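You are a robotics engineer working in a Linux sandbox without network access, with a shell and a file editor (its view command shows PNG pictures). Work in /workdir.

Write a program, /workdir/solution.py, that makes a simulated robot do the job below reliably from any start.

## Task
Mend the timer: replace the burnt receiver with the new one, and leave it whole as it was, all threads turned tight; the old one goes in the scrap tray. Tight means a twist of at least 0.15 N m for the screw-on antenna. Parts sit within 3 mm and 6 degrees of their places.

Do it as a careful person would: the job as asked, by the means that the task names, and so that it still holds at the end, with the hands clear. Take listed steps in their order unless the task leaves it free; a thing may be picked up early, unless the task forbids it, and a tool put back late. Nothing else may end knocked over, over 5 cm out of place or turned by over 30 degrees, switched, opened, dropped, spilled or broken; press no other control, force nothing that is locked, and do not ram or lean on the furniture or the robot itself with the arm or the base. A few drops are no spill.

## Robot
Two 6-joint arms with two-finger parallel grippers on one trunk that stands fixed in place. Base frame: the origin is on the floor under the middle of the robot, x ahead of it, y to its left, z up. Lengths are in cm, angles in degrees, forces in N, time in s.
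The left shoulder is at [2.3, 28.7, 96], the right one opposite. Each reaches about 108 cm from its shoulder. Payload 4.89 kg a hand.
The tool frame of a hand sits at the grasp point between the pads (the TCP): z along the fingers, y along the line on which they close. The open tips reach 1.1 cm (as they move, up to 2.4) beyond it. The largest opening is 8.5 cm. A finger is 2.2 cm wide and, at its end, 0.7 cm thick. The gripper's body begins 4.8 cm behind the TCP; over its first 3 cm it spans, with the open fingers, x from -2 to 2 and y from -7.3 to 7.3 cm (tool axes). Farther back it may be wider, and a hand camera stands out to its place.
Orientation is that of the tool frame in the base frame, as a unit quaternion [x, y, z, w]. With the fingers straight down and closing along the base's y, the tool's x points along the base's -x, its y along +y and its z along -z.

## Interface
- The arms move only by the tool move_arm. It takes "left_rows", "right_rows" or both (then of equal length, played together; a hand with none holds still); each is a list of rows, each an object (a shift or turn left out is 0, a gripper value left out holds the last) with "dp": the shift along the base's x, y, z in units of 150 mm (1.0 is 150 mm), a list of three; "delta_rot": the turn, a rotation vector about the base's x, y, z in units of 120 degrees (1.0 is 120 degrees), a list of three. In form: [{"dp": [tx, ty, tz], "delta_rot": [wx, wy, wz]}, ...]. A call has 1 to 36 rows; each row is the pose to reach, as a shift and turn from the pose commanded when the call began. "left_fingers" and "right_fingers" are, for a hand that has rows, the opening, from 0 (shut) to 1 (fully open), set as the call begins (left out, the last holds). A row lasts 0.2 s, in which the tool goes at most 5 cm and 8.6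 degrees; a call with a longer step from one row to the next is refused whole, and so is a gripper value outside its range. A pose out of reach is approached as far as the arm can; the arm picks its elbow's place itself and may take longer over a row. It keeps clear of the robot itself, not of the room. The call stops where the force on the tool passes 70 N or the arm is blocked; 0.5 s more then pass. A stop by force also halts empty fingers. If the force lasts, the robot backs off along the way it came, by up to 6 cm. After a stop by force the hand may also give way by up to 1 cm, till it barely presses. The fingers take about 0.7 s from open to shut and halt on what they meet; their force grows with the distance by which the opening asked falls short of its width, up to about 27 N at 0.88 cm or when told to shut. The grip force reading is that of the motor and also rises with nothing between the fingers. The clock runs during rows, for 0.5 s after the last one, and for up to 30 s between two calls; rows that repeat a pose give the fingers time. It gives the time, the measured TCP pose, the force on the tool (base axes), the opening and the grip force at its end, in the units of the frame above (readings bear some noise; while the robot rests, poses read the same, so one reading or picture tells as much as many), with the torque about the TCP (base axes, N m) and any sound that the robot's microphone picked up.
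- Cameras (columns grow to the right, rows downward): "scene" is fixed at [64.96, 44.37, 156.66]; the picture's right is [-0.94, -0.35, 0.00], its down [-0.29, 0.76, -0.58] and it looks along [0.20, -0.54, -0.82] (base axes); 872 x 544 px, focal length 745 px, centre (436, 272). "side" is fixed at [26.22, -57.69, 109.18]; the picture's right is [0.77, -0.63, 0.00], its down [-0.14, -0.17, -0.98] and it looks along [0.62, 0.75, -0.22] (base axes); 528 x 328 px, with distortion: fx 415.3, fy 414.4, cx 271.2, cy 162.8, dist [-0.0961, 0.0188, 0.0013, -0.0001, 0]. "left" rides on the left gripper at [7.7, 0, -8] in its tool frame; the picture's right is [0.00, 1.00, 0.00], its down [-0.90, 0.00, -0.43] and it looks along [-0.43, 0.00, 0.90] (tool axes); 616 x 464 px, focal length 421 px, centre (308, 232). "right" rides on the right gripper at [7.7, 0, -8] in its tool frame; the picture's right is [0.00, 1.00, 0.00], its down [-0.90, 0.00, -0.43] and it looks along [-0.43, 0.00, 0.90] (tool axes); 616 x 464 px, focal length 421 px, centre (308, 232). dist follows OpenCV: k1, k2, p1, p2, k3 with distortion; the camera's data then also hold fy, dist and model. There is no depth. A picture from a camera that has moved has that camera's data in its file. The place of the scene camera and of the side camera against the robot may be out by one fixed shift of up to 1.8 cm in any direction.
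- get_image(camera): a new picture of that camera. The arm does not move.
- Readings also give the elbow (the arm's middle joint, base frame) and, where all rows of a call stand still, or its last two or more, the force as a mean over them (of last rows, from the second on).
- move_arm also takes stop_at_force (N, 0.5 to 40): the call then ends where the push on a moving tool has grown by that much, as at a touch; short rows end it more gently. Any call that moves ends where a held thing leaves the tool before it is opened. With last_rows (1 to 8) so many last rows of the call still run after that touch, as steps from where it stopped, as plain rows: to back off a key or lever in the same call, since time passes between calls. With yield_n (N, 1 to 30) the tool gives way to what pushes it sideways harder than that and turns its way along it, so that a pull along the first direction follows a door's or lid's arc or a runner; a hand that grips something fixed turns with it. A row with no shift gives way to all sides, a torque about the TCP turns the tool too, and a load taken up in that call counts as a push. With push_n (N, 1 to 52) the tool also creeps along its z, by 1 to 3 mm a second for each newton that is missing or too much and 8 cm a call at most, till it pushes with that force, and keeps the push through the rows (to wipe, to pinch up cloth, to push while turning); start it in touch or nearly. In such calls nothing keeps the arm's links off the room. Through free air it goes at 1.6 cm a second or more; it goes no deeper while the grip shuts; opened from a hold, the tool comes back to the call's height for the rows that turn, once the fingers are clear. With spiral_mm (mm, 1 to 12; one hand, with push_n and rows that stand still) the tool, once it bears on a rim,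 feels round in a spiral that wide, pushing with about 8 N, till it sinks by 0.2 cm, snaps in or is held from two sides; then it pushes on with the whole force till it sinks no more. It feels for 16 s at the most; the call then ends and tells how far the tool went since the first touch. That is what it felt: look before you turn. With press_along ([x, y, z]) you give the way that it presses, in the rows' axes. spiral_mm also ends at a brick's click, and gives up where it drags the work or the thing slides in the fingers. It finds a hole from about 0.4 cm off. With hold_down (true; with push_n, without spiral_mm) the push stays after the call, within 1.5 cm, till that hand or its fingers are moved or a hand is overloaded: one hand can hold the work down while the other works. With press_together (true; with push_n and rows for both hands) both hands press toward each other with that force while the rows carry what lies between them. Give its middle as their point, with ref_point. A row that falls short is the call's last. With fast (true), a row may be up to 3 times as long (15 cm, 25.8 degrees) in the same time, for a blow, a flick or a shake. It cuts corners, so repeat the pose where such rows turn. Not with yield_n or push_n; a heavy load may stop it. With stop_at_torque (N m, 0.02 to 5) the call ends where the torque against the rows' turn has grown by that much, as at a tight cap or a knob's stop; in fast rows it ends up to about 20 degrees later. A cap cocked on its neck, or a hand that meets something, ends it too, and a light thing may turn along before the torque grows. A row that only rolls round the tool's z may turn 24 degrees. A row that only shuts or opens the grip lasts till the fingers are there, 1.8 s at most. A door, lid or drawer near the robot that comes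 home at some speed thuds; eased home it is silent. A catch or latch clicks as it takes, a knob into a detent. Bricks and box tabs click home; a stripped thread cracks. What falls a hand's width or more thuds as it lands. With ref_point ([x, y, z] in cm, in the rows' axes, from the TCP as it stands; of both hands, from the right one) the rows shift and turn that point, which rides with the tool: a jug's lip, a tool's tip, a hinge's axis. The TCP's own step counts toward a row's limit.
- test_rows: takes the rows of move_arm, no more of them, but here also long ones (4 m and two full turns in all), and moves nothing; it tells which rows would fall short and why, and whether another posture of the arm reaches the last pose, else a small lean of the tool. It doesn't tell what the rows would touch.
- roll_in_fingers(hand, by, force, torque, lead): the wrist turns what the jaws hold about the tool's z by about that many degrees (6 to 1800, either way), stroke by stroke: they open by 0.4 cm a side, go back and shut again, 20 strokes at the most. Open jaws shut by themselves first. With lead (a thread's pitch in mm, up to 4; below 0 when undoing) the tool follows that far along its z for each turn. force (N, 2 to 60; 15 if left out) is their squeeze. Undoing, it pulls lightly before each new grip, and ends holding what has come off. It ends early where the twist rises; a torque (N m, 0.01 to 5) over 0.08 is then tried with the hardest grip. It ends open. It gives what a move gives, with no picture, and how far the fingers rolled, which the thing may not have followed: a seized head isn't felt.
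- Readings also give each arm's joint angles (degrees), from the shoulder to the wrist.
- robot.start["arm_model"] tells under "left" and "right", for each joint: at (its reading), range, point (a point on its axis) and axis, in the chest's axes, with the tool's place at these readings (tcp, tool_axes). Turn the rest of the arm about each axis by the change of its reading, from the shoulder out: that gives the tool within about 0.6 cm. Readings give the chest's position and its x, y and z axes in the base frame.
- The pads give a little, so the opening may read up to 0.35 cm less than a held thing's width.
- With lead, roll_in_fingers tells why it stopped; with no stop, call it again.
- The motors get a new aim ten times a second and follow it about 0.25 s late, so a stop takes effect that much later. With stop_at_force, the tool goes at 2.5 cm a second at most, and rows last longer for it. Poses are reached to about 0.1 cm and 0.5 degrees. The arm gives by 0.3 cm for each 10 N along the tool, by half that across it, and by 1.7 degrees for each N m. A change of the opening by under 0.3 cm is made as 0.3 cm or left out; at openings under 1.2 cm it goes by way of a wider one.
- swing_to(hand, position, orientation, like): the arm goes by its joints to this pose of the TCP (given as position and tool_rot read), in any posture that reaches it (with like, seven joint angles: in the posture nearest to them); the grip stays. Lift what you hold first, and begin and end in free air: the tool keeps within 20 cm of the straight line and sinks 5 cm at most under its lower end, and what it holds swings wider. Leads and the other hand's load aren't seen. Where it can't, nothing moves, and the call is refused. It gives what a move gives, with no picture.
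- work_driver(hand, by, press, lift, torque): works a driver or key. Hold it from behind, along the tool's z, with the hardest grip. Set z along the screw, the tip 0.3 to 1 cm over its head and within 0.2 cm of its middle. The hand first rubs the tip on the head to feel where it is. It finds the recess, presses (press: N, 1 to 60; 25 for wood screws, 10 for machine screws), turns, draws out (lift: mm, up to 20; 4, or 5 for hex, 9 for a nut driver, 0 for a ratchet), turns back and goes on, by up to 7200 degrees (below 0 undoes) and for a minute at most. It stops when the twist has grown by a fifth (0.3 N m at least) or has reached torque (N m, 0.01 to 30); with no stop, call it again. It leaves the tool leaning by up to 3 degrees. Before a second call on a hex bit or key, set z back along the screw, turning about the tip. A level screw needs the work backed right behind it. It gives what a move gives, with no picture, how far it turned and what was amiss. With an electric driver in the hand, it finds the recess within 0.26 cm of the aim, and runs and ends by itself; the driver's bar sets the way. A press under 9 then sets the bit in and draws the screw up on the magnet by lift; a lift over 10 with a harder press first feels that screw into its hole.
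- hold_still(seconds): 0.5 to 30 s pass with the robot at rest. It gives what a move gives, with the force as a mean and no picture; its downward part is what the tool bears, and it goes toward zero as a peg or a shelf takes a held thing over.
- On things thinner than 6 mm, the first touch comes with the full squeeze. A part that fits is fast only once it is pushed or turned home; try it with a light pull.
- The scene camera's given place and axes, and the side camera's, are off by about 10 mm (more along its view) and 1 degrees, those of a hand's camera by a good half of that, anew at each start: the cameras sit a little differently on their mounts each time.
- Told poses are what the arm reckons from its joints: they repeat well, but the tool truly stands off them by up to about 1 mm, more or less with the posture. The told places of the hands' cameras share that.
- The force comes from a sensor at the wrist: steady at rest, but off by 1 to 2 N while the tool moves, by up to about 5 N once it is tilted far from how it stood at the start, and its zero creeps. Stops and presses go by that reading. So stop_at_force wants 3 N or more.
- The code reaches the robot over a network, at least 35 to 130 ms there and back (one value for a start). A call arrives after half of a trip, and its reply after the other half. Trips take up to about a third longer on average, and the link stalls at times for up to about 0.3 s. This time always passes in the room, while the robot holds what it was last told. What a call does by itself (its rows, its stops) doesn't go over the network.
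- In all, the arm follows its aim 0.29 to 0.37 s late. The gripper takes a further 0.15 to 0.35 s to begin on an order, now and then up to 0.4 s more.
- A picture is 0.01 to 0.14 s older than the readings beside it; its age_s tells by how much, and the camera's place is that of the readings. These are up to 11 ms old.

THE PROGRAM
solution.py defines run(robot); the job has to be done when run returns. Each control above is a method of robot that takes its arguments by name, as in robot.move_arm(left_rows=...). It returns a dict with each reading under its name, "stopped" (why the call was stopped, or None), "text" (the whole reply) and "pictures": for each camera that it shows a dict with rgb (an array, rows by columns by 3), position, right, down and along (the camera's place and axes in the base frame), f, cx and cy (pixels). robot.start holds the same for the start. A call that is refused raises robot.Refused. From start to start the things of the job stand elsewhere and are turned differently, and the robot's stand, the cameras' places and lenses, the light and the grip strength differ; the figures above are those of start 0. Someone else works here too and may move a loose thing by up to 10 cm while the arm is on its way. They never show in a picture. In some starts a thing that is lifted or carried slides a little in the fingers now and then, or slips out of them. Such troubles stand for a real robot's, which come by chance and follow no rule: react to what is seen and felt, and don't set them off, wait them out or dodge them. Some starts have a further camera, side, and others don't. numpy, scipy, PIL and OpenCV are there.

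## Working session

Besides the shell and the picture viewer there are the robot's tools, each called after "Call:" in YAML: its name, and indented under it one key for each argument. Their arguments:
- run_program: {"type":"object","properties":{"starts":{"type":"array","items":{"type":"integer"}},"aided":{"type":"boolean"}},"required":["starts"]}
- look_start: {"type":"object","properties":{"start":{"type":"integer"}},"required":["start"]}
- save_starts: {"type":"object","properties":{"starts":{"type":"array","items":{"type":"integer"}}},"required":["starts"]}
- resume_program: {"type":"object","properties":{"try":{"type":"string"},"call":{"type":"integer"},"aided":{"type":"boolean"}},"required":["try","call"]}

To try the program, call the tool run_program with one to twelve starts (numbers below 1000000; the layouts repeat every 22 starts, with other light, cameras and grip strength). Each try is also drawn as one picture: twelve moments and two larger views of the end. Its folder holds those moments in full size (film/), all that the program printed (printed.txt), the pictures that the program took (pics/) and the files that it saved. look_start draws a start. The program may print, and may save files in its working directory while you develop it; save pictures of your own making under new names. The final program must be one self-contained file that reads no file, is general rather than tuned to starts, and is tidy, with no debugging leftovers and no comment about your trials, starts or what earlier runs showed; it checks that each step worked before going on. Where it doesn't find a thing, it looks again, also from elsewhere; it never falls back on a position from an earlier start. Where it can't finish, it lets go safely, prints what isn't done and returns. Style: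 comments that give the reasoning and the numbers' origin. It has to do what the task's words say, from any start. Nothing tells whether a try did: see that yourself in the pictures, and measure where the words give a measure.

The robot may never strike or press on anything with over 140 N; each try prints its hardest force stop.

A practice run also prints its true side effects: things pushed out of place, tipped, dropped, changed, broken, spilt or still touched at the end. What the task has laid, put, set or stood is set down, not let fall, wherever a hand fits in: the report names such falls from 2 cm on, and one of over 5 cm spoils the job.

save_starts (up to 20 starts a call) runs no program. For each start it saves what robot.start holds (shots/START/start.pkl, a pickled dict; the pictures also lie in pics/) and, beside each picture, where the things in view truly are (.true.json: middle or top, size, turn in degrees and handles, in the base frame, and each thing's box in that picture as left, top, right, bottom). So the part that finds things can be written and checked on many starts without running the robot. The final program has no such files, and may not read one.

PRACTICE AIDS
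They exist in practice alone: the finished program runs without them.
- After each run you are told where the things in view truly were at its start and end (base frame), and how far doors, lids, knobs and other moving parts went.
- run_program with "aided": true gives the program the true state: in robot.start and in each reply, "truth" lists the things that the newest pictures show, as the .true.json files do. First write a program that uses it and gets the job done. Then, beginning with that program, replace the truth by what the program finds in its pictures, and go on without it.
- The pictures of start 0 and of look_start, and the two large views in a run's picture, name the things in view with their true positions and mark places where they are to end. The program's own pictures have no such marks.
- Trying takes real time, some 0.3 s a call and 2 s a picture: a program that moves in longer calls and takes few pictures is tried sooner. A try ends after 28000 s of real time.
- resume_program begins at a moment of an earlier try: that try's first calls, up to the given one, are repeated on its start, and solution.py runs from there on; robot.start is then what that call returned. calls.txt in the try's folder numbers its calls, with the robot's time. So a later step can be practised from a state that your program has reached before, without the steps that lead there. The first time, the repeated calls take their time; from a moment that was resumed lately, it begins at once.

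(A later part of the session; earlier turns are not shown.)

```bash
cd /workdir/dev && wc -l *.py && cat head.py core.py
```

```text
   175 aided.py
   230 core.py
    19 data.py
    16 e1.py
    22 e2.py
    31 e3.py
    19 e4.py
    17 e5.py
    19 e6.py
    23 e7.py
    42 h_data.py
    22 h_drop.py
     1 head.py
   769 job.py
   574 job_v1.py
   724 job_v2.py
    30 lib0.py
    58 loc.py
    91 log.py
    21 mkexp.py
    16 mont.py
     8 off.py
   287 parts.py
   212 parts_v2.py
     5 resume.py
    52 t.py
    45 tl.py
   322 vis.py
  3850 total
"""Mend the timer."""
from collections import namedtuple

import cv2
import numpy as np
from scipy import ndimage
from scipy.optimize import least_squares
from scipy.spatial import cKDTree
from scipy.spatial.transform import Rotation

UP = np.array([0.0, 0.0, 1.0])
DOWN = np.diag([-1.0, 1.0, -1.0])   # fingers down, camera on the robot's side


class Failed(Exception):
    """A step can't be finished; the text says why."""


class Astray(Exception):
    """A thing is not where it was thought to be: it was moved, or it slipped out of the fingers."""


def unit(v):
    return np.asarray(v, float) / np.linalg.norm(v)


def turn(axis, degrees):
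    return Rotation.from_rotvec(unit(axis) * degrees, degrees=True).as_matrix()


def rotvec(R):
    return Rotation.from_matrix(R).as_rotvec(degrees=True)


def heading(v):
    return np.degrees(np.arctan2(v[1], v[0]))


def wrap(angle, period=360.0):
    return (angle + period / 2) % period - period / 2


def tool(yaw, tilt=0.0, roll=0.0):
    """Fingers down; yaw is where the camera looks, tilt leans the wrist to the camera's side."""
    return turn(UP, yaw) @ turn([0, 1, 0], -tilt) @ turn([1, 0, 0], roll) @ DOWN


def corners(low, high, n=2):
    """A box's corners, or with n > 2 a lattice that fills it."""
    return np.stack(np.meshgrid(*np.linspace(low, high, n).T), -1).reshape(-1, 3)


def frame(p, R=np.eye(3)):
    M = np.eye(4)
    M[:3, :3], M[:3, 3] = R, p
    return M


def step_of(x):
    """Shift (cm) and rotation vector (degrees) as a frame."""
    return frame(x[:3], Rotation.from_rotvec(x[3:], degrees=True).as_matrix())


def apply(M, points):
    return np.asarray(points) @ M[:3, :3].T + M[:3, 3]


def raised(pose, by):
    return frame(UP * by) @ pose


# ---------------------------------------------------------------- the arms
class Arm:
    """One arm: its reach, its straight moves and its fingers."""

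    def __init__(self, robot, name, readings):
        self.robot, self.name, self.readings = robot, name, readings
        model = robot.start["arm_model"][name]
        chest, axes = np.array(robot.start["chest position"]), np.array(robot.start["chest axes"])
        pt = chest + np.array(model["point"]) @ axes
        across = np.array(model["axis"][1]) @ axes
        flat = lambda v: np.linalg.norm(v - across * (v @ across))
        tcp = chest + np.array(model["tcp"]) @ axes
        self.base = pt[0]
        self.upper, self.fore = flat(pt[3] - pt[1]), flat(pt[4] - pt[3])
        self.hand = (tcp - pt[5]) @ (np.array(model["tool_axes"][2]) @ axes)
        wrist = tcp - self.hand * (np.array(model["tool_axes"][2]) @ axes)
        self.link = np.linalg.norm(wrist - pt[5])
        self.offset = (wrist - self.base) @ across
        self.aim_p, self.aim_R = self.p, self.R
        self.mount = self.told_mount = np.linalg.inv(self.pose) @ camera_frame(robot.start["pictures"][name])
        self.timer = None                   # the timer's frame as this arm has measured it
        self.held = self.grip = self.hold = None    # the thing in the fingers, how it was taken, its pose in the tool frame
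        self.held_width = 0.0

    def read(self, key):
        return np.array(self.readings[f"{self.name}_{key}"], float)

    p = property(lambda self: self.read("position"))
    R = property(lambda self: Rotation.from_quat(self.read("tool_rot")).as_matrix())
    pose = property(lambda self: frame(self.p, self.R))
    aim = property(lambda self: frame(self.aim_p, self.aim_R))
    width = property(lambda self: float(self.read("gripper_width")))

    @property
    def force(self):
        return self.read("mean force" if f"{self.name}_mean force" in self.readings else "force")

    def picture(self):
        reply = self.robot.get_image(camera=self.name)
        return View(reply["pictures"][self.name], self)

    def _wrist(self, p, z):
        """Axis of the last joint but one, and the three wrist joints' places from the hand inward."""
        w = p - self.hand * z
        pan = np.radians(heading(w - self.base)) - np.arcsin(np.clip(self.offset / np.hypot(*(w - self.base)[:2]), -1, 1))
        across = np.array([-np.sin(pan), np.cos(pan), 0.0])
        axis = unit(np.cross(z, across))
        return axis, np.array([w, w - self.link * axis, w - self.link * axis - self.offset * across])

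    def wrist_joints(self, pose):
        return self._wrist(pose[:3, 3], pose[:3, 2])[1]

    def slack(self, pose):
        """By how many cm the arm could stretch farther at this pose."""
        return self.upper + self.fore - np.linalg.norm(self.wrist_joints(pose)[2] - self.base)

    def leaned(self, pose, about=None, slack=0.6):
        """The pose with the wrist leaning toward the shoulder just enough to be in reach."""
        about = pose[:3, 3] if about is None else about
        axis = np.cross(-UP, about - self.base)
        for angle in range(46):
            tried = frame(about, turn(axis, angle)) @ frame(-about) @ pose
            if self.slack(tried) > slack:
                break
        return tried

    def twist(self, p, R):
        """The last joint's angle at this pose, counted anticlockwise as seen from the wrist."""
        axis = self._wrist(p, R[:, 2])[0]
        return np.degrees(np.arctan2(np.cross(axis, R[:, 0]) @ R[:, 2], -axis @ R[:, 0]))

    def twisted(self, p, z, twist):
        x = turn(-z, twist) @ -self._wrist(p, z)[0]
        return np.c_[x, np.cross(z, x), z]

    def _call(self, rows, end, **options):
        """One move_arm call that is meant to end at `end`. True if nothing stopped it."""
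        reply = self.robot.move_arm(**{f"{self.name}_rows": rows}, **options)
        self.readings.update(reply)
        self.aim_p, self.aim_R = (self.p, self.R) if reply["stopped"] or "push_n" in options else end
        if self.held:
            if "left the tool" in (reply["stopped"] or "") or self.width < self.held_width / 2:
                thing, self.held = self.held, None
                thing.pose, thing.known = self.pose @ self.hold, False
                raise Astray(f"the {thing.name} slipped out")
            self.held.pose = self.pose @ self.hold
        return not reply["stopped"]

    def play(self, poses, opening=None, **options):
        """Run through the poses (p, R), a row each. True if nothing stopped the arm on the way."""
        if opening is not None:
            options[f"{self.name}_fingers"] = float(np.clip(opening / 8.5, 0, 1))
        while poses:
            rows, last, spun = [], self.aim_R, 0.0
            for p, R in poses[:36]:
                # A row's turn is a rotation vector from the call's start, which flips at 180 degrees.
                spun += np.linalg.norm(rotvec(R @ last.T))
                if spun > 175:
                    break
                last = R
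                rows.append({"dp": ((p - self.aim_p) / 15).tolist(),
                             "delta_rot": (rotvec(R @ self.aim_R.T) / 120).tolist()})
            if not self._call(rows, poses[len(rows) - 1], **options):
                return False
            poses = poses[len(rows):]
        return True

    def way(self, p0, R0, p1, R1, step):
        """Rows along a straight line, with the last joint turning evenly so that it never runs out."""
        t0, t1 = self.twist(p0, R0), self.twist(p1, R1)
        z0, z1 = R0[:, 2], R1[:, 2]
        lean = np.degrees(np.arccos(np.clip(z0 @ z1, -1, 1)))
        whole = rotvec(R1 @ R0.T)
        n = int(max(1, np.ceil(np.linalg.norm(p1 - p0) / step)))
        if np.linalg.norm(whole) < 60 and abs(t1 - t0) < 120:
            n = int(max(n, np.ceil(np.linalg.norm(whole) / 7.5)))
            return [(p0 + (p1 - p0) * s, Rotation.from_rotvec(whole * s, degrees=True).as_matrix() @ R0)
                    for s in np.arange(1, n + 1) / n]
        n = int(max(n, np.ceil((abs(t1 - t0) + lean) / 7.5)))
        while True:
            poses = [(p0 + (p1 - p0) * s, self.twisted(p0 + (p1 - p0) * s, unit(z0 + (z1 - z0) * s), t0 + (t1 - t0) * s))
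                     for s in np.arange(n + 1) / n]
            if max(np.linalg.norm(rotvec(b[1] @ a[1].T)) for a, b in zip(poses, poses[1:])) < 8.3:
                return poses[1:]
            n += 2

    def go(self, *stations, step=3.0, rest=1, **options):
        """Straight lines through the stations, `step` cm a row, and `rest` still rows to settle."""
        poses, p, R = [], self.aim_p, self.aim_R
        for station in stations:
            poses += self.way(p, R, station[:3, 3], station[:3, :3], step)
            p, R = poses[-1]
        return self.play(poses + poses[-1:] * rest, **options)

    def shift(self, by, **options):
        return self.go(frame(self.aim_p + by, self.aim_R), **options)

    def steer(self, pose, **options):
        """Go to a pose nearby, making up for how far the arm now stands off its aim."""
        return self.go(frame(pose[:3, 3] + self.aim_p - self.p, pose[:3, :3] @ self.R.T @ self.aim_R), **options)

    def roll(self, degrees, step=22, by=np.zeros(3), **options):
        """Turn the upright hand about its own axis, anticlockwise from above, while it shifts a little."""
        n = int(np.ceil(abs(degrees) / step)) or 1
        rows = [{"dp": (by * k / n / 15).tolist(), "delta_rot": [0, 0, degrees * k / n / 120]} for k in range(1, n + 1)]
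        return self._call(rows, (self.aim_p + by, turn(UP, degrees) @ self.aim_R), **options)

    def press(self, force, spiral):
        """Push straight down, feeling round for the hole if the held part bears on its rim."""
        return self.play([(self.aim_p, self.aim_R)] * 3, push_n=force, spiral_mm=spiral, press_along=[0, 0, -1])

    def fingers(self, opening):
        """A single still row lasts until the fingers have arrived."""
        self.play([(self.aim_p, self.aim_R)], opening=opening)
        return self.width

    def let_go(self, opening):
        self.held = None
        self.fingers(opening)
```

```bash
cd /workdir/dev && cat vis.py
```

```text
# ---------------------------------------------------------------- shapes
# Colour steps (inside minus outside) that mark an edge; ANY takes a step of any colour.
ORANGE, RED, GREEN, BRASS = unit([1, 0, -1]), unit([1, -1, 0]), unit([-1, 2, -1]), unit([1, 1, -2])
DARK, ANY = unit([-1, -1, -1]), np.zeros(3)


class Shape:
    """A thing as points along its edges, in its own frame, and the boxes that may hide them."""

    def __init__(self):
        self.rows, self.solids = [], []

    def edge(self, a, b, n1, n2, inward, tint, crease, gap):
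        a, b = np.array(a, float), np.array(b, float)
        n = max(1, int(round(np.linalg.norm(b - a) / gap)))
        for s in (np.arange(n) + 0.5) / n:
            self.rows.append(np.r_[a + (b - a) * s, unit(b - a), n1, n2, inward, tint, crease])

    def box(self, low, high, tint, gap=0.4, crease=True, trim=0.1, skip=()):
        """The twelve edges of a box, less their rounded ends; skip lists faces as (axis, sign)."""
        ends, eye = {-1: np.array(low, float), 1: np.array(high, float)}, np.eye(3)
        self.solids.append((ends[-1], ends[1]))
        for k in range(3):
            i, j = (k + 1) % 3, (k + 2) % 3
            for si in (-1, 1):
                for sj in (-1, 1):
                    if (i, si) in skip or (j, sj) in skip or high[k] - low[k] < 3 * trim:
                        continue
                    at = eye[i] * ends[si][i] + eye[j] * ends[sj][j]
                    self.edge(at + eye[k] * (low[k] + trim), at + eye[k] * (high[k] - trim), eye[i] * si,
                              eye[j] * sj, -eye[i] * si - eye[j] * sj, tint, crease, gap)
        return self

    def patch(self, points, normal, tint, gap):
        """A flat mark on a face."""
        points = np.array(points, float)
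        for a, b in zip(points, np.roll(points, -1, 0)):
            inward = np.cross(normal, b - a)
            inward *= np.sign(inward @ (points.mean(0) - a))
            self.edge(a, b, normal, -np.array(normal), unit(inward), tint, -1, gap)
        return self

    def lathe(self, profile, tint, sides=36):
        """A round body from (radius, height) pairs, bottom to top; only its outline counts."""
        out = lambda k: np.array([np.cos(2 * np.pi * k / sides), np.sin(2 * np.pi * k / sides), 0.0])
        slopes = [(0, -1)] + [unit([z1 - z0, r0 - r1]) for (r0, z0), (r1, z1) in zip(profile, profile[1:])] + [(0, 1)]
        face = lambda i, k: out(k + 0.5) * slopes[i][0] + UP * slopes[i][1]
        for k in range(sides):
            for i, (r, z) in enumerate(profile):
                self.edge(out(k) * r + UP * z, out(k + 1) * r + UP * z, face(i, k), face(i + 1, k),
                          -face(i, k) - face(i + 1, k), tint, False, 9)
                if i:
                    self.edge(out(k) * profile[i - 1][0] + UP * profile[i - 1][1], out(k) * r + UP * z,
                              face(i, k - 1), face(i, k), -out(k), tint, False, 0.25)
        # Boxes inscribed in its lowest part stand in for it where it hides something.
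        (r, low), (_, high) = profile[:2]
        self.solids += [(-out(k) * r + UP * low, out(k) * r + UP * high) for k in np.array([1, 2, 3, 4, 5]) * sides / 24]
        return self

    def done(self):
        rows = np.array(self.rows)
        self.at, self.along, self.n1, self.n2, self.inward, self.tint = (rows[:, k:k + 3] for k in range(0, 18, 3))
        self.crease = rows[:, 18]
        self.low, self.high = self.at.min(0), self.at.max(0)
        self.middle = (self.low + self.high) / 2
        return self

    def about_middle(self, R):
        return frame(self.middle, R) @ frame(-self.middle)

    def resting(self, R):
        """The pose in which it lies on the plane z = 0 when turned by R, its middle over the origin."""
        return frame(-np.r_[(R @ self.middle)[:2], (self.at @ R[2]).min()], R)


def behind(eye, points, boxes, margin=0.04):
    """Which points are hidden from the eye by one of the boxes."""
    ray = points - eye
    ray = np.where(np.abs(ray) < 1e-9, 1e-9, ray)
    hidden = np.zeros(len(points), bool)
    for low, high in boxes:
        a, b = (low + margin - eye) / ray, (high - margin - eye) / ray
        near, far = np.minimum(a, b).max(1), np.maximum(a, b).min(1)
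        hidden |= (near < far) & (near < 1) & (far > 0)
    return hidden


# ---------------------------------------------------------------- pictures
def camera_frame(picture):
    axes = np.c_[picture["right"], picture["down"], picture["along"]]
    return frame(picture["position"], Rotation.from_matrix(axes).as_matrix())


class View:
    """A picture with the place of its camera; for a hand camera also the hand's pose and opening."""

    def __init__(self, picture, arm=None):
        rgb, self.f = picture["rgb"], picture["f"]
        self.centre = np.array([picture["cx"], picture["cy"]]) - 0.5
        if "dist" in picture:
            lens = lambda fy: np.array([[self.f, 0, self.centre[0]], [0, fy, self.centre[1]], [0, 0, 1]])
            rgb = cv2.undistort(rgb, lens(picture["fy"]), np.array(picture["dist"], float), None, lens(self.f))
        self.rgb = rgb.astype(np.float32)
        self.smooth = cv2.GaussianBlur(self.rgb, (0, 0), 0.7)
        self.size = rgb.shape[1::-1]
        self.arm, self.told = arm, camera_frame(picture)
        if arm:
            self.hand, self.width = arm.pose, arm.width

    @property
    def camera(self):
        return self.hand @ self.arm.mount if self.arm else self.told

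    def pixels(self, points):
        """Where points in the camera's frame lie in the picture."""
        return points[..., :2] / np.maximum(points[..., 2:], 0.5) * self.f + self.centre

    def project(self, points):
        return self.pixels(apply(np.linalg.inv(self.camera), points))

    def hit(self, pixel, height):
        """The points at this height that the pixels show."""
        pixel = np.asarray(pixel, float)
        camera = self.camera
        ray = np.concatenate([(pixel - self.centre) / self.f, np.ones_like(pixel[..., :1])], -1) @ camera[:3, :3].T
        return camera[:3, 3] + ray * (height - camera[2, 3]) / np.minimum(ray[..., 2:], -0.02)

    def covered(self, clouds):
        """The pixels inside the outlines of these clouds of points."""
        mask = np.zeros(self.size[::-1], np.uint8)
        for points in clouds:
            cv2.fillConvexPoly(mask, cv2.convexHull(self.project(points).astype(np.int32)), 1)
        return mask > 0

    def open_sight(self, clouds=()):
        """The pixels that neither the fingers nor the clouds cover."""
        fingers = finger_boxes(self.width) if self.arm else ()
        return ~self.covered([apply(self.hand, corners(low - 0.25, high + 0.25)) for low, high in fingers] + list(clouds))

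    def clear(self, points, pad=0.1):
        """Which points (base frame) are in the picture and not behind the fingers."""
        uv = self.project(points)
        ok = np.all((uv > 3) & (uv < np.array(self.size) - 4), 1)
        if self.arm:
            inverse = np.linalg.inv(self.hand)
            ok &= ~behind(apply(inverse, self.camera[:3, 3]), apply(inverse, points), finger_boxes(self.width), -pad)
        return ok


def tip_depth(opening):
    """How far the fingertips reach beyond the TCP: 2.4 cm when nearly shut, 1.1 cm when wide open."""
    return 2.4 - 1.3 * (max(opening - 1.2, 0) / 7.3) ** 2


def finger_boxes(opening):
    """Pad, finger and knuckle of both fingers, in the tool frame."""
    y, z = opening / 2, tip_depth(opening)
    right = [((-1.1, y, z - 3.75), (1.1, y + 0.7, z)), ((-0.75, y, z - 6), (0.75, y + 1.4, z - 0.9)),
             ((-1.9, y, z - 7), (1.9, y + 3.2, z - 4.2))]
    right = [(np.array(a), np.array(b)) for a, b in right]
    return right + [(np.array([a[0], -b[1], a[2]]), np.array([b[0], -a[1], b[2]])) for a, b in right]


def outline(shape, pose, view, others=()):
    """The edge points that the view should show, with their pixels, outward normals and tints."""
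    eye = apply(np.linalg.inv(pose), view.camera[:3, 3])
    to_eye = eye - shape.at
    to_eye /= np.linalg.norm(to_eye, axis=1, keepdims=True)
    f1, f2 = (to_eye * shape.n1).sum(1), (to_eye * shape.n2).sum(1)
    rim = np.where(shape.crease < 0, f1 > 0.2, (f1 > 0) != (f2 > 0))
    keep = np.flatnonzero(rim | ((shape.crease > 0) & (np.minimum(f1, f2) > 0.15)))
    points = apply(pose, shape.at[keep])
    ok = ~behind(eye, shape.at[keep], shape.solids) & view.clear(points)
    for other, other_pose in others:
        inverse = np.linalg.inv(other_pose)
        ok &= ~behind(apply(inverse, view.camera[:3, 3]), apply(inverse, points), other.solids, -0.1)
    keep, points = keep[ok], points[ok]
    uv = view.project(points)
    along = view.project(points + 0.02 * shape.along[keep] @ pose[:3, :3].T) - uv
    inward = view.project(points + 0.02 * shape.inward[keep] @ pose[:3, :3].T) - uv
    normal = along[:, ::-1] * [1, -1] / (np.linalg.norm(along, axis=1, keepdims=True) + 1e-9)
    normal *= np.where((normal * inward).sum(1) > 0, -1, 1)[:, None]
    return keep, uv, normal, shape.tint[keep] * rim[keep, None]


def sample(image, uv):
    uv = np.asarray(uv, np.float32)
    flat = uv.reshape(-1, 2)
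    rows = -(-len(flat) // 1000)                      # remap takes no side longer than 32767
    grid = np.resize(flat, (max(rows, 1), 1000, 2))
    out = cv2.remap(image, grid, None, cv2.INTER_LINEAR, borderMode=cv2.BORDER_REPLICATE)
    return out.reshape(-1, *image.shape[2:])[:len(flat)].reshape(uv.shape[:-1] + image.shape[2:])


def nearest_edges(view, uv, normal, tint, reach):
    """Along each normal: how far off the best colour step lies (px), and how strong it is."""
    offsets = np.arange(-reach - 1, reach + 1.01, 0.5)
    line = uv[:, None] + normal[:, None] * offsets[:, None]
    side = (normal[:, ::-1] * [1, -1])[:, None]
    colours = sum(sample(view.smooth, line + side * k) for k in (-1, 0, 1)) / 3
    step = colours[:, :-2] - colours[:, 2:]
    strength = np.where(tint.any(1)[:, None], (step * tint[:, None]).sum(2), np.linalg.norm(step, axis=2))
    offsets = offsets[1:-1]
    peak = (strength[:, 1:-1] >= strength[:, :-2]) & (strength[:, 1:-1] > strength[:, 2:])
    # The root keeps a strong edge nearby from outbidding a fair one in the right place.
    score = np.sqrt(np.maximum(strength[:, 1:-1], 0)) * peak * np.exp(-0.7 * (offsets[1:-1] / reach) ** 2)
    k, n = score.argmax(1) + 1, np.arange(len(uv))
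    a, b, c = strength[n, k - 1], strength[n, k], strength[n, k + 1]
    shift = np.clip(0.25 * (a - c) / np.minimum(a - 2 * b + c, -1e-6), -0.3, 0.3)
    return offsets[k] + shift, np.where(score.max(1) > 0, b, 0)


def fit(shape, views, pose, spread, reaches=(8, 5, 3, 2, 2), others=(), axes=None):
    """Pull a shape's edges onto the pictures' edges, which are sought within `reaches` px in turn.

    spread tells how far the given pose may be off (cm, degrees; along and about the thing's own axes
    or the given ones), 0 for what is fixed. Returns the pose and the share of its edges found.
    """
    free = np.flatnonzero(spread)
    spread = np.array(spread, float)[free]
    pivot = frame(apply(pose, shape.middle), pose[:3, :3] if axes is None else axes)
    inside = np.linalg.inv(pivot) @ pose
    moved = lambda x: pivot @ step_of(np.eye(6)[:, free] @ x) @ inside
    x, share = np.zeros(len(free)), 0.0

    def across(x, found):
        return np.concatenate([(v.project(apply(moved(x), shape.at[keep])) * normal).sum(1) for v, keep, normal in found])

    for reach in reaches:
        found, goal, weight = [], [], []
        for view in views:
            keep, uv, normal, tint = outline(shape, moved(x), view, others)
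            if len(keep):
                offset, strength = nearest_edges(view, uv, normal, tint, reach)
                found.append((view, keep, normal))
                goal.append((uv * normal).sum(1) + offset)
                weight.append(np.clip((strength - 2) / 8, 0, 1))   # steps under 2 grey levels are grain
        if sum(map(len, goal)) < 12:
            return moved(x), 0.0
        goal, weight = np.concatenate(goal), np.concatenate(weight)
        now = across(x, found)
        J = np.array([(across(x + d, found) - now) / 0.01 for d in np.eye(len(x)) * 0.01]).T
        dx = np.zeros(len(x))
        for scale in (reach, reach / 2, reach / 3, reach / 4, reach / 4):
            # Neighbouring edge points err together, so each counts as good to about 2 px only.
            w = weight / (1 + ((goal - now - J @ dx) / scale) ** 2) ** 2 / 4
            dx = np.linalg.solve(J.T * w @ J + np.diag(spread ** -2), J.T * w @ (goal - now) - x / spread ** 2)
        x = x + dx
        share = np.mean(np.minimum(weight * 2, 1) * (np.abs(goal - across(x, found)) < 1.2))
    return moved(x), share


def slide(shape, view, pose, reach, blur, axes=None):
    """Shift a pose by up to `reach` cm, across the view or along two given axes, to where its edges
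    show best when seen `blur` px coarsely. Returns a score of at most 1 and the pose."""
    keep, uv, normal, tint = outline(shape, pose, view)
    if len(keep) < 12:
        return -1.0, pose
    uv, normal, tint = (a[::1 + len(keep) // 120] for a in (uv, normal, tint))
    axes = view.camera[:3, :2].T if axes is None else axes
    middle = apply(pose, shape.middle)
    per_cm = view.project(middle + axes) - view.project(middle)
    n = int(np.ceil(reach * np.linalg.norm(per_cm, axis=1).max() / blur * 1.4))
    grid = np.linspace(-reach, reach, 2 * n + 1)
    moves = np.stack(np.meshgrid(grid, grid), -1).reshape(-1, 2)
    at, out = uv[:, None] + moves @ per_cm, normal[:, None] * blur
    step = sample(view.smooth, at - out) - sample(view.smooth, at + out)
    strength = np.where(tint.any(1)[:, None], (step * tint[:, None]).sum(2), np.linalg.norm(step, axis=2) - 5)
    score = cv2.GaussianBlur(np.clip(strength / 30, -0.3, 1).mean(0).reshape(len(grid), -1), (0, 0), 0.8)
    return score.max(), frame(moves[score.argmax()] @ axes) @ pose


class Edges:
    """A picture's edges, sorted by direction and tint and smeared by `blur` px, to try many poses quickly."""

    def __init__(self, view, blur, valid):
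        self.view, self.blur, self.maps = view, blur, {}
        # The colour steps over 2 px along both axes, and for ANY those of the colour that steps most.
        smooth = cv2.GaussianBlur(view.rgb, (0, 0), 0.9)
        self.steps = np.stack([cv2.Sobel(smooth, -1, *way, scale=-0.25) for way in ((1, 0), (0, 1))], 2) * valid[..., None, None]
        self.strongest = 1.5 * np.take_along_axis(self.steps, (self.steps ** 2).sum(2).argmax(2)[..., None, None], 3)[..., 0]

    def map(self, tint, sector):
        """At half size and with a margin: the edges whose outward normals lie in this sixteenth of the circle."""
        if (tint, sector) not in self.maps:
            step = np.tensordot(self.steps, np.float32(tint), 1) if any(tint) else self.strongest
            out, aside = cv2.split(cv2.transform(step, turn(UP, -22.5 * sector)[:2, :2]))
            strength = np.clip(((out if any(tint) else np.abs(out) - 2) - 1.5 * np.abs(aside)) / 12, 0, 1)
            wide = cv2.dilate(cv2.GaussianBlur(strength, (0, 0), 0.8), np.ones((self.blur, self.blur)))
            self.maps[tint, sector] = np.pad(cv2.GaussianBlur(wide, (0, 0), self.blur / 2)[::2, ::2], 45)
        return self.maps[tint, sector]

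    def scores(self, shape, pose, shifts, others):
        """How well the shape's edges show, at most 1, when they are moved in the picture by each of the shifts."""
        _, uv, normal, tint = (a[::1 + len(a) // 50] for a in outline(shape, pose, self.view, others))
        sectors = np.round(np.degrees(np.arctan2(normal[:, 1], normal[:, 0])) / 22.5).astype(int) % 16
        total = np.zeros((91, 91), np.float32)
        for (x, y), colour, sector in zip(np.round(uv / 2).astype(int).tolist(), tint.tolist(), sectors.tolist()):
            total += self.map(tuple(colour), sector)[y:y + 91, x:x + 91]
        return sample(total, shifts / 2 + 45) / max(len(uv), 12)


def best_of(scored, count=1):
    return [pose for _, pose in sorted(scored, key=lambda pair: -pair[0])[:count]]


def blobs(mask):
    """Middle pixel and pixel count of each patch in the mask, the largest first."""
    mask = cv2.morphologyEx(mask.astype(np.uint8), cv2.MORPH_CLOSE, np.ones((5, 5)))
    _, _, stats, middles = cv2.connectedComponentsWithStats(mask)
    return sorted(zip(middles[1:], stats[1:, cv2.CC_STAT_AREA]), key=lambda blob: -blob[1])


def hued(view, low, high, saturation=0.4):
    hue, sat, value = cv2.split(cv2.cvtColor(view.smooth / 255, cv2.COLOR_RGB2HSV))
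    return (wrap(hue) > low) & (wrap(hue) < high) & (sat > saturation) & (value > 0.1)


def blackish(view):
    """Less than half as bright as most of the picture."""
    value = view.smooth.max(2)
    return value < 0.5 * np.percentile(value, 65)
```

```bash
cd /workdir/dev && cat parts.py
```

```text
# ---------------------------------------------------------------- the parts
# Sizes are the parts' own, in cm. Each frame sits in the middle of the part's underside, z up.
def cover_shape(marks):
    """x across, y along; its marks are seven vents at either end of the top, and the opening underneath."""
    shape = Shape().box((-2.8, -7.9, 0), (2.8, 7.9, 5.2), ORANGE, gap=0.6, trim=0.3, crease=False)
    square = np.array([(-1, -1, 0), (1, -1, 0), (1, 1, 0), (-1, 1, 0)])
    if marks:
        for y in np.outer([-1, 1], 3.4 + 0.6 * np.arange(7)).ravel():
            shape.patch(square * [1.6, 0.085, 0] + [0, y, 5.2], UP, -ORANGE, 0.8)
        shape.patch(square * [2.56, 7.66, 0], -UP, ANY, 0.6)
    return shape.done()


def card_shape(can, board):
    """x along the slot, y through the card: the metal can, the circuit board and its tongue."""
    return (Shape().box((-1.29, -0.39, 1.3), (1.29, 0.39, 3.8), can, gap=0.12, trim=0.06)
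            .box((-1.49, -0.075, 0.8), (1.49, 0.075, 3.75), board, gap=0.12, trim=0.02, crease=False)
            .box((-1.1, -0.075, 0), (1.1, 0.075, 0.8), ANY, gap=0.12, trim=0.02, crease=False, skip=[(2, 1)]).done())


def sockets_shape():
    """The four beige sockets, in the timer's frame (x to the back, y along it, z = 0 on the table)."""
    shape = Shape()
    for y in SLOTS:
        shape.box((-1.58, y - 0.47, 2.1), (1.58, y + 0.47, 2.9), unit([1, 1, 0]), gap=0.15, trim=0.05)
    shape.solids.append((np.array([-2.6, -7.7, 0]), np.array([2.6, 7.7, 2.0])))     # the board they stand on
    return shape.done()


def tray_shape():
    """It is rounded underneath, so its outline begins a little above the table. Only its walls hide anything."""
    shape = Shape().box((-3.98, -4.81, 0.34), (3.98, 4.81, 2.32), RED, gap=0.4, trim=0.8, crease=False)
    (low, high), shape.solids = shape.solids[0], []
    for inward in np.eye(3)[:2] * (high - low - 0.4):
        shape.solids += [(low, high - inward), (low + inward, high)]
    return shape.done()


SLOTS = (-5.8, -2.6, 2.6, 5.8)
SEAT_COVER, SEAT_CARD, SEAT_ANTENNA, STUD_TOP, HOLDER_CARD = 1.4, 2.2, 6.6, 7.4, 0.8   # heights over the table
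TRAY_FLOOR = 0.4
COVER_BOX, COVER = cover_shape(False), cover_shape(True)
CARD, BURNT = card_shape(ANY, GREEN), card_shape(DARK, DARK)
SOCKETS, TRAY = sockets_shape(), tray_shape()
HOLDER = Shape().box((-2.79, -2.79, 0.14), (2.79, 2.79, 0.51), DARK, gap=0.3, trim=0.3, crease=False).done()
# The antenna's black body on its narrower brass foot.
ANTENNA = (Shape().lathe([(1.39, 0.92), (1.39, 2.0), (1.31, 3.53), (1.02, 4.1)], DARK)
           .lathe([(1.1, 0.02), (1.1, 0.9)], BRASS).done())
LEVEL = np.eye(3)


def nearer(view, pose, by):
    return frame(unit(view.camera[:3, 3] - pose[:3, 3]) * by) @ pose


def spot_cover(view):
    """Places where a picture shows the upright cover, best first; its size tells how far away it is.

    The leaflet's drawings of it are half its size, so they come out far below any table.
    """
    found = []
    for pixel, area in blobs(hued(view, 8, 40) & view.open_sight())[:6]:
        distance = view.f * np.sqrt(110 / area)          # it shows about 110 cm2 from any side
        if distance > 190:
            break
        middle = apply(view.camera, np.r_[(pixel - view.centre) / view.f, 1] * distance)
        tries = [slide(COVER_BOX, view, nearer(view, frame(middle - UP * 2.6, turn(UP, yaw)), by * distance), 3, 5)
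                 for yaw in range(0, 180, 10) for by in (-0.16, -0.08, 0, 0.08, 0.16, 0.28)]
        for pose in best_of(tries, 3):
            pose, share = fit(COVER_BOX, [view], pose, [4, 4, 4, 0, 0, 6], (8, 6, 4, 3, 2))
            if share > 0.5 and pose[2, 3] > 45:
                found.append((share, pose))
    return best_of(found, 6)


def sight_cover(view, guess, reach=3.5):
    """The cover's pose from one picture. The vents repeat, so its outline has to fit first."""
    pose, = best_of(slide(COVER_BOX, view, nearer(view, guess, by), reach, 6) for by in np.linspace(-1, 1, 7) * reach)
    pose, _ = fit(COVER_BOX, [view], pose, [0.5, 0.5, 1, 2, 2, 4], (14, 10, 7, 5, 3))
    return fit(COVER, [view], pose, [0.5, 0.5, 1, 4, 4, 4], (3, 3, 2, 2, 2))


def which_way_up(views, pose, others):
    """The cover's outline is much the same whichever face is up; its marks tell."""
    tries = []
    for roll in (0, 90, 180, 270):
        rolled, _ = fit(COVER_BOX, views, pose @ COVER.about_middle(turn([0, 1, 0], roll)), [0.3, 0.3, 0.3, 3, 3, 3], others=others)
        rolled, share = fit(COVER, views, rolled, [0.1, 0.1, 0.1, 1, 1, 1], (3, 2, 2), others)
        # Each edge that should show counts for or against, so a face that is turned away earns nothing.
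        tries.append(((share - 0.6) * sum(len(outline(COVER, rolled, view, others)[0]) for view in views), rolled))
    return best_of(tries)[0]


def calibrate(arm, sightings, seat):
    """Find where the hand's camera truly sits, and where the seated cover is for this arm.

    Each sighting is a hand pose and the cover's pose in the camera's frame. The cover is level and
    stays put, so only the right mount makes all of them agree. Returns the seat and the misfit (cm).
    """
    def poses(x):
        return arm.told_mount @ step_of(x[:6]), seat @ step_of(np.r_[x[6:9], 0, 0, x[9]])

    def misfits(x):
        mount, cover = poses(x)
        rows = [x[:3] / 0.8, x[3:6] / 0.6]               # the told mount is good to 0.8 cm and 0.6 degrees
        for hand, seen in sightings:
            # From 22 cm the top is sighted to 0.04 cm and 0.25 degrees, from farther off much worse.
            off = np.linalg.inv(cover @ frame(UP * 5.2)) @ hand @ mount @ seen @ frame(UP * 5.2)
            weight = min(1, 26 / np.linalg.norm(apply(seen, UP * 5.2))) ** 4
            rows += [off[:3, 3] / 0.04 * weight, rotvec(off[:3, :3]) / 0.25 * weight]
        return np.concatenate(rows)

    solution = least_squares(misfits, np.zeros(10))
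    arm.mount, cover = poses(solution.x)
    return cover, 0.04 * np.abs(solution.fun[6:].reshape(-1, 6)[:, :3]).max()


class Thing:
    """A loose thing: how it looks, how it is handled, and where it was last seen.

    mask picks out its colour, of which a picture shows `area` cm2; blur is how finely it is seen (px), and
    it looks the same after a turn by `period` degrees. It can be set down in its stances, and is lifted
    straight by `rise` cm with at most `pull` N.
    """

    def __init__(self, name, shape, mask, area, blur, period, stances=(), grips=(), rise=0.0, pull=0.0):
        self.name, self.shape, self.mask, self.area, self.blur, self.period = name, shape, mask, area, blur, period
        self.stances, self.grips, self.rise, self.pull = [shape.resting(R) for R in stances], grips, rise, pull
        self.pose, self.known = None, False

    middle = property(lambda self: apply(self.pose, self.shape.middle))

    def patches(self, view, height, clouds=()):
        """Where patches of its colour and size are, if they lie at this height; the clouds are other things."""
        spots = [(view.hit(pixel, height), count) for pixel, count in blobs(self.mask(view) & view.open_sight(clouds))[:25]]
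        return [spot for spot, count in spots
                if self.area[0] < count * (np.linalg.norm(spot - view.camera[:3, 3]) / view.f) ** 2 < self.area[1]]

    def standing_at(self, view, spot, floor):
        """(share, pose) if it stands upright on the floor near this spot."""
        tries = [slide(self.shape, view, frame([*spot[:2], floor], turn(UP, yaw)), 2.2, self.blur, LEVEL[:2])
                 for yaw in range(0, self.period, 10)]
        return max((fit(self.shape, [view], pose, [0.5, 0.5, 0, 0, 0, 8], (self.blur + 2, 4, 3, 2, 2))[::-1]
                    for pose in best_of(tries, 4)), key=lambda pair: pair[0])

    def lying_at(self, views, spot, floor, others, clouds):
        """(share, pose) however it lies near this spot, from several pictures."""
        shape, size = self.shape, self.shape.high[1]
        valid = [view.open_sight(clouds) for view in views]
        masks = [(self.mask(view) & ok).astype(np.float32) for view, ok in zip(views, valid)]
        # It is about where all the pictures show most of its colour.
        points = corners([spot[0] - 4, spot[1] - 4, floor + 0.4], [spot[0] + 4, spot[1] + 4, floor + 10], 21)
        votes = sum(np.log(0.003 + sample(cv2.GaussianBlur(mask, (0, 0), 10 + 4 * size), view.project(points)))
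                    for view, mask in zip(views, masks))
        point = points[np.argmax(votes - 0.02 * np.linalg.norm(points - spot, axis=1))]
        poses = [frame(point - shape.middle) @ shape.about_middle(turn(UP, yaw) @ turn([0, 1, 0], tilt) @ turn(UP, spin))
                 for tilt in range(0, 181, 15) for spin in range(0, self.period, 15)
                 for yaw in np.linspace(0, 360, 1 + int(23.9 * np.sin(np.radians(tilt))), endpoint=False)]
        # First every turn within 2.4 cm of there; then the best ones again, close by and turned a little each way.
        for reach, blur, nudge, count in ((2.4, self.blur + 2, 0, 100), (0.6, self.blur, 6, 25), (0.4, self.blur, 3, 10)):
            edges = [Edges(view, blur, ok) for view, ok in zip(views, valid)]
            moves = corners([-reach] * 3, [reach] * 3, 11 if nudge else 25)
            shifts = [view.project(point + moves) - view.project(point) for view in views]
            nudges = [np.eye(4)] + [shape.about_middle(turn(axis, nudge)) for axis in np.r_[LEVEL, -LEVEL] if nudge]

            def placed(pose):
                score = sum(e.scores(shape, pose, shift, others if nudge else ()) for e, shift in zip(edges, shifts))
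                score[moves[:, 2] + apply(pose, shape.at)[:, 2].min() < floor - 0.6] = 0
                return score.max(), frame(moves[score.argmax()]) @ pose

            poses = best_of((max((placed(pose @ by) for by in nudges), key=lambda pair: pair[0]) for pose in poses), count)
        tries = []
        for pose in poses:
            pose, share = fit(shape, views, pose, [0.5, 0.5, 0.5, 10, 10, 10], (self.blur + 3, 4, 3, 2, 2), others)
            # The two receivers have one shape, so the colour has to be there too.
            seen = max(mask[view.covered([apply(pose, shape.at)])].sum() * (np.linalg.norm(point - view.camera[:3, 3]) / view.f) ** 2
                       for view, mask in zip(views, masks))
            tries.append((share * (seen > self.area[0]), pose))
        return max(tries, key=lambda pair: pair[0])


class TableMap:
    """Which parts of the table top round the timer were seen to be bare, in cells of 0.25 cm."""

    def __init__(self, timer, views):
        self.timer, self.grid = timer, np.arange(-40, 40, 0.25)
        cells = np.stack(np.meshgrid(self.grid, self.grid, [0.0], indexing="ij"), -1)[:, :, 0]
        # The strips before and behind the timer are mostly bare; from there the even surface is followed
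        # until an edge ends it: a thing, the leaflet or the table's rim.
        seed = (np.abs(np.abs(cells[..., 0]) - 5) < 1) & (np.abs(cells[..., 1]) < 9)
        self.bare = np.zeros(seed.shape, bool)
        for view in views + views:
            uv = view.project(apply(timer, cells))
            shown = sample(np.pad(view.open_sight()[3:-3, 3:-3], 3).astype(np.uint8) * 255, uv) > 250
            colour = np.log(cv2.GaussianBlur(sample(view.smooth, uv), (0, 0), 0.8) + 10)
            grey = np.ptp(colour, axis=2) < 0.35
            even = np.hypot(*np.gradient(colour, axis=(0, 1))).max(2) < 0.025
            regions, _ = ndimage.label(shown & grey & even)
            overlap = np.bincount(regions[(seed & (cells[..., 0] < 0)) | self.bare], minlength=regions.max() + 1)
            overlap[0] = 0
            self.bare |= overlap[regions] > max(60, overlap.max() / 4)
        # Specks and scratches under about 1 cm across are no obstacles.
        holes, _ = ndimage.label(~self.bare)
        self.bare |= np.bincount(holes.ravel())[holes] < 40
        self.clear = ndimage.distance_transform_edt(self.bare) * 0.25
        # The bare table ends at the leaflet's foot; things before it only ever make it seem nearer.
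        along = np.flatnonzero(np.abs(self.grid) < 16)
        ends = np.where(self.bare[:, along], self.grid[:, None], -40).max(0)
        lines = [(slope, np.percentile(ends - slope * self.grid[along], 80)) for slope in np.linspace(-0.4, 0.4, 41)]
        self.leaflet = max(lines, key=lambda line: np.sum(np.abs(ends - line[0] * self.grid[along] - line[1]) < 0.5))

    def into_leaflet(self, points):
        """How far points lie behind the leaflet's face, which leans back by nearly 30 degrees."""
        x, y, z = np.moveaxis(apply(np.linalg.inv(self.timer), points), -1, 0)
        return x - self.leaflet[0] * y - self.leaflet[1] - 0.5 * z

    def room(self, points):
        """How far each point is from anything but bare table."""
        index = np.round((apply(np.linalg.inv(self.timer), points)[..., :2] - self.grid[0]) / 0.25).astype(int)
        index = np.clip(index, 0, len(self.grid) - 1)
        return self.clear[index[..., 0], index[..., 1]]


# ---------------------------------------------------------------- grips
# pose: the tool in the thing's frame; width: what the shut fingers should read; cost: how much it is disliked.
Grip = namedtuple("Grip", "pose opening width cost")


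def grip_at(point, R, back, opening, width, cost):
    """A grip whose TCP lies `back` cm short of the point."""
    return Grip(frame(np.array(point) - R[:, 2] * back, R), opening, width, cost)


def grips_round(point, across, start, angles, past, opening, width, cost):
    """Grips that close along `across` and come in along `start` turned about it, till the tips are `past` cm
    beyond the point; each with the camera on either side."""
    ways = [(unit(across) * side, turn(across, angle) @ unit(start)) for angle in angles for side in (1, -1)]
    return [grip_at(point, np.c_[np.cross(y, z), y, z], tip_depth(width) - past, opening, width, cost) for y, z in ways]


def shallow(grip):
    """The same for a card that lies flat: the pads end 0.15 cm short of its lower face."""
    x, _, z = grip.pose[1, :3]
    return grip._replace(pose=frame([0, -np.sign(z) * (1.1 * abs(x) - 0.25), 0]) @ grip.pose)


# The first grips of each part are the everyday ones. The dearer ones are for a part that has fallen.
X, Y = LEVEL[:2]
ALL_ROUND = np.arange(0, 360, 22.5)
# Across the cover's middle; leaning the other way would bring the camera too near its top. Held aslant by a corner,
# it can be stood on its end, and from there laid down the right way up.
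COVER_GRIPS = [grip_at([0, 0, 4.1], tool(yaw, tilt), 0, 8.0, 5.6, -tilt / 2)
               for yaw in (90, -90) for tilt in (0, -10, -20, -30)]
COVER_CORNERS = [grip for across, side, width in ((X, UP * 1.1, 5.6), (UP, X * 1.3, 5.2))
                 for end in (Y, -Y) for face in (side, -side)
                 for grip in grips_round(COVER.middle + end * 6.4 + face, across, -end - unit(face), (-12, 0, 12), 0.5,
                                         width + 1.6, width, 25)]
# By the card's faces, with the tips just past the can's middle. Opened wider than 1.45 cm, or leaning less than
# 22 degrees, a finger's shoulder would meet the stud beside the inner slots. Else by its edges or its ends.
CARD_GRIPS = ([grip_at([0, 0, 2.6], tool(yaw, tilt), 1.95, 1.45, 0.8, (tilt - 22) / 2)
               for yaw in (0, 180) for tilt in (22, 28, 35, 45)]
              + grips_round([0, 0, 2.6], Y, -UP, ALL_ROUND, 0.45, 1.45, 0.8, 18)
              + grips_round([0, 0, 2.3], X, -UP, ALL_ROUND, 0.7, 4.0, 2.95, 22)
              + [shallow(grip) for face in (Y, -Y) for grip in
                 grips_round([0, 0, 2.1], X, face, (-55, -45, -35, 0, 35, 45, 55), 0, 4.0, 2.95, 26)
                 + grips_round([0, 0, 1.9], UP, face, (-35, 0, 35), 0, 4.8, 3.8, 35)])
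# Down the antenna's axis, the tips 0.35 cm over its foot. Else with the tips past its axis, or by its ends.
ANTENNA_GRIPS = [grip_at([0, 0, 2.7], tool(yaw), 0, 4.6, 2.75, 0) for yaw in range(0, 360, 45)]
ANTENNA_GRIP = ANTENNA_GRIPS[0]
ANTENNA_ASLANT = ([grip_at([0, 0, 2.1], tool(yaw, tilt), 1.9, 4.0, 2.75, 22) for yaw in range(0, 360, 30)
                   for tilt in (35, 45, 55, 90, 135, 180, -35, -45, -55, -90, -135)]
                  + grips_round([0, 0, 2.05], UP, X, ALL_ROUND, 0.5, 5.2, 4.1, 35))


def things():
    over_x, over_y = turn(X, 90), turn(Y, 90)
    card = dict(blur=3, period=180, stances=(over_x, over_x.T, over_y, over_y.T), grips=CARD_GRIPS,
                rise=1.6, pull=30)                       # a seated receiver pops out at about 8 N
    return (Thing("antenna", ANTENNA, blackish, (2.5, 30), 4, 1, (LEVEL, over_y.T), ANTENNA_GRIPS + ANTENNA_ASLANT, 1.2, 8),
            Thing("cover", COVER_BOX, lambda view: hued(view, 8, 40), (25, 260), 7, 180, (LEVEL, over_x, over_x.T),
                  COVER_GRIPS + COVER_CORNERS, STUD_TOP - SEAT_COVER + 0.8, 15),
            Thing("burnt receiver", BURNT, lambda view: blackish(view) | hued(view, 38, 70), (1, 30), **card),
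            Thing("new receiver", CARD, lambda view: hued(view, 90, 175, 0.3), (0.08, 6), **card),
            Thing("holder", HOLDER, blackish, (10, 60), 4, 90),
            Thing("scrap tray", TRAY, lambda view: hued(view, -30, 8), (25, 180), 6, 180))
```

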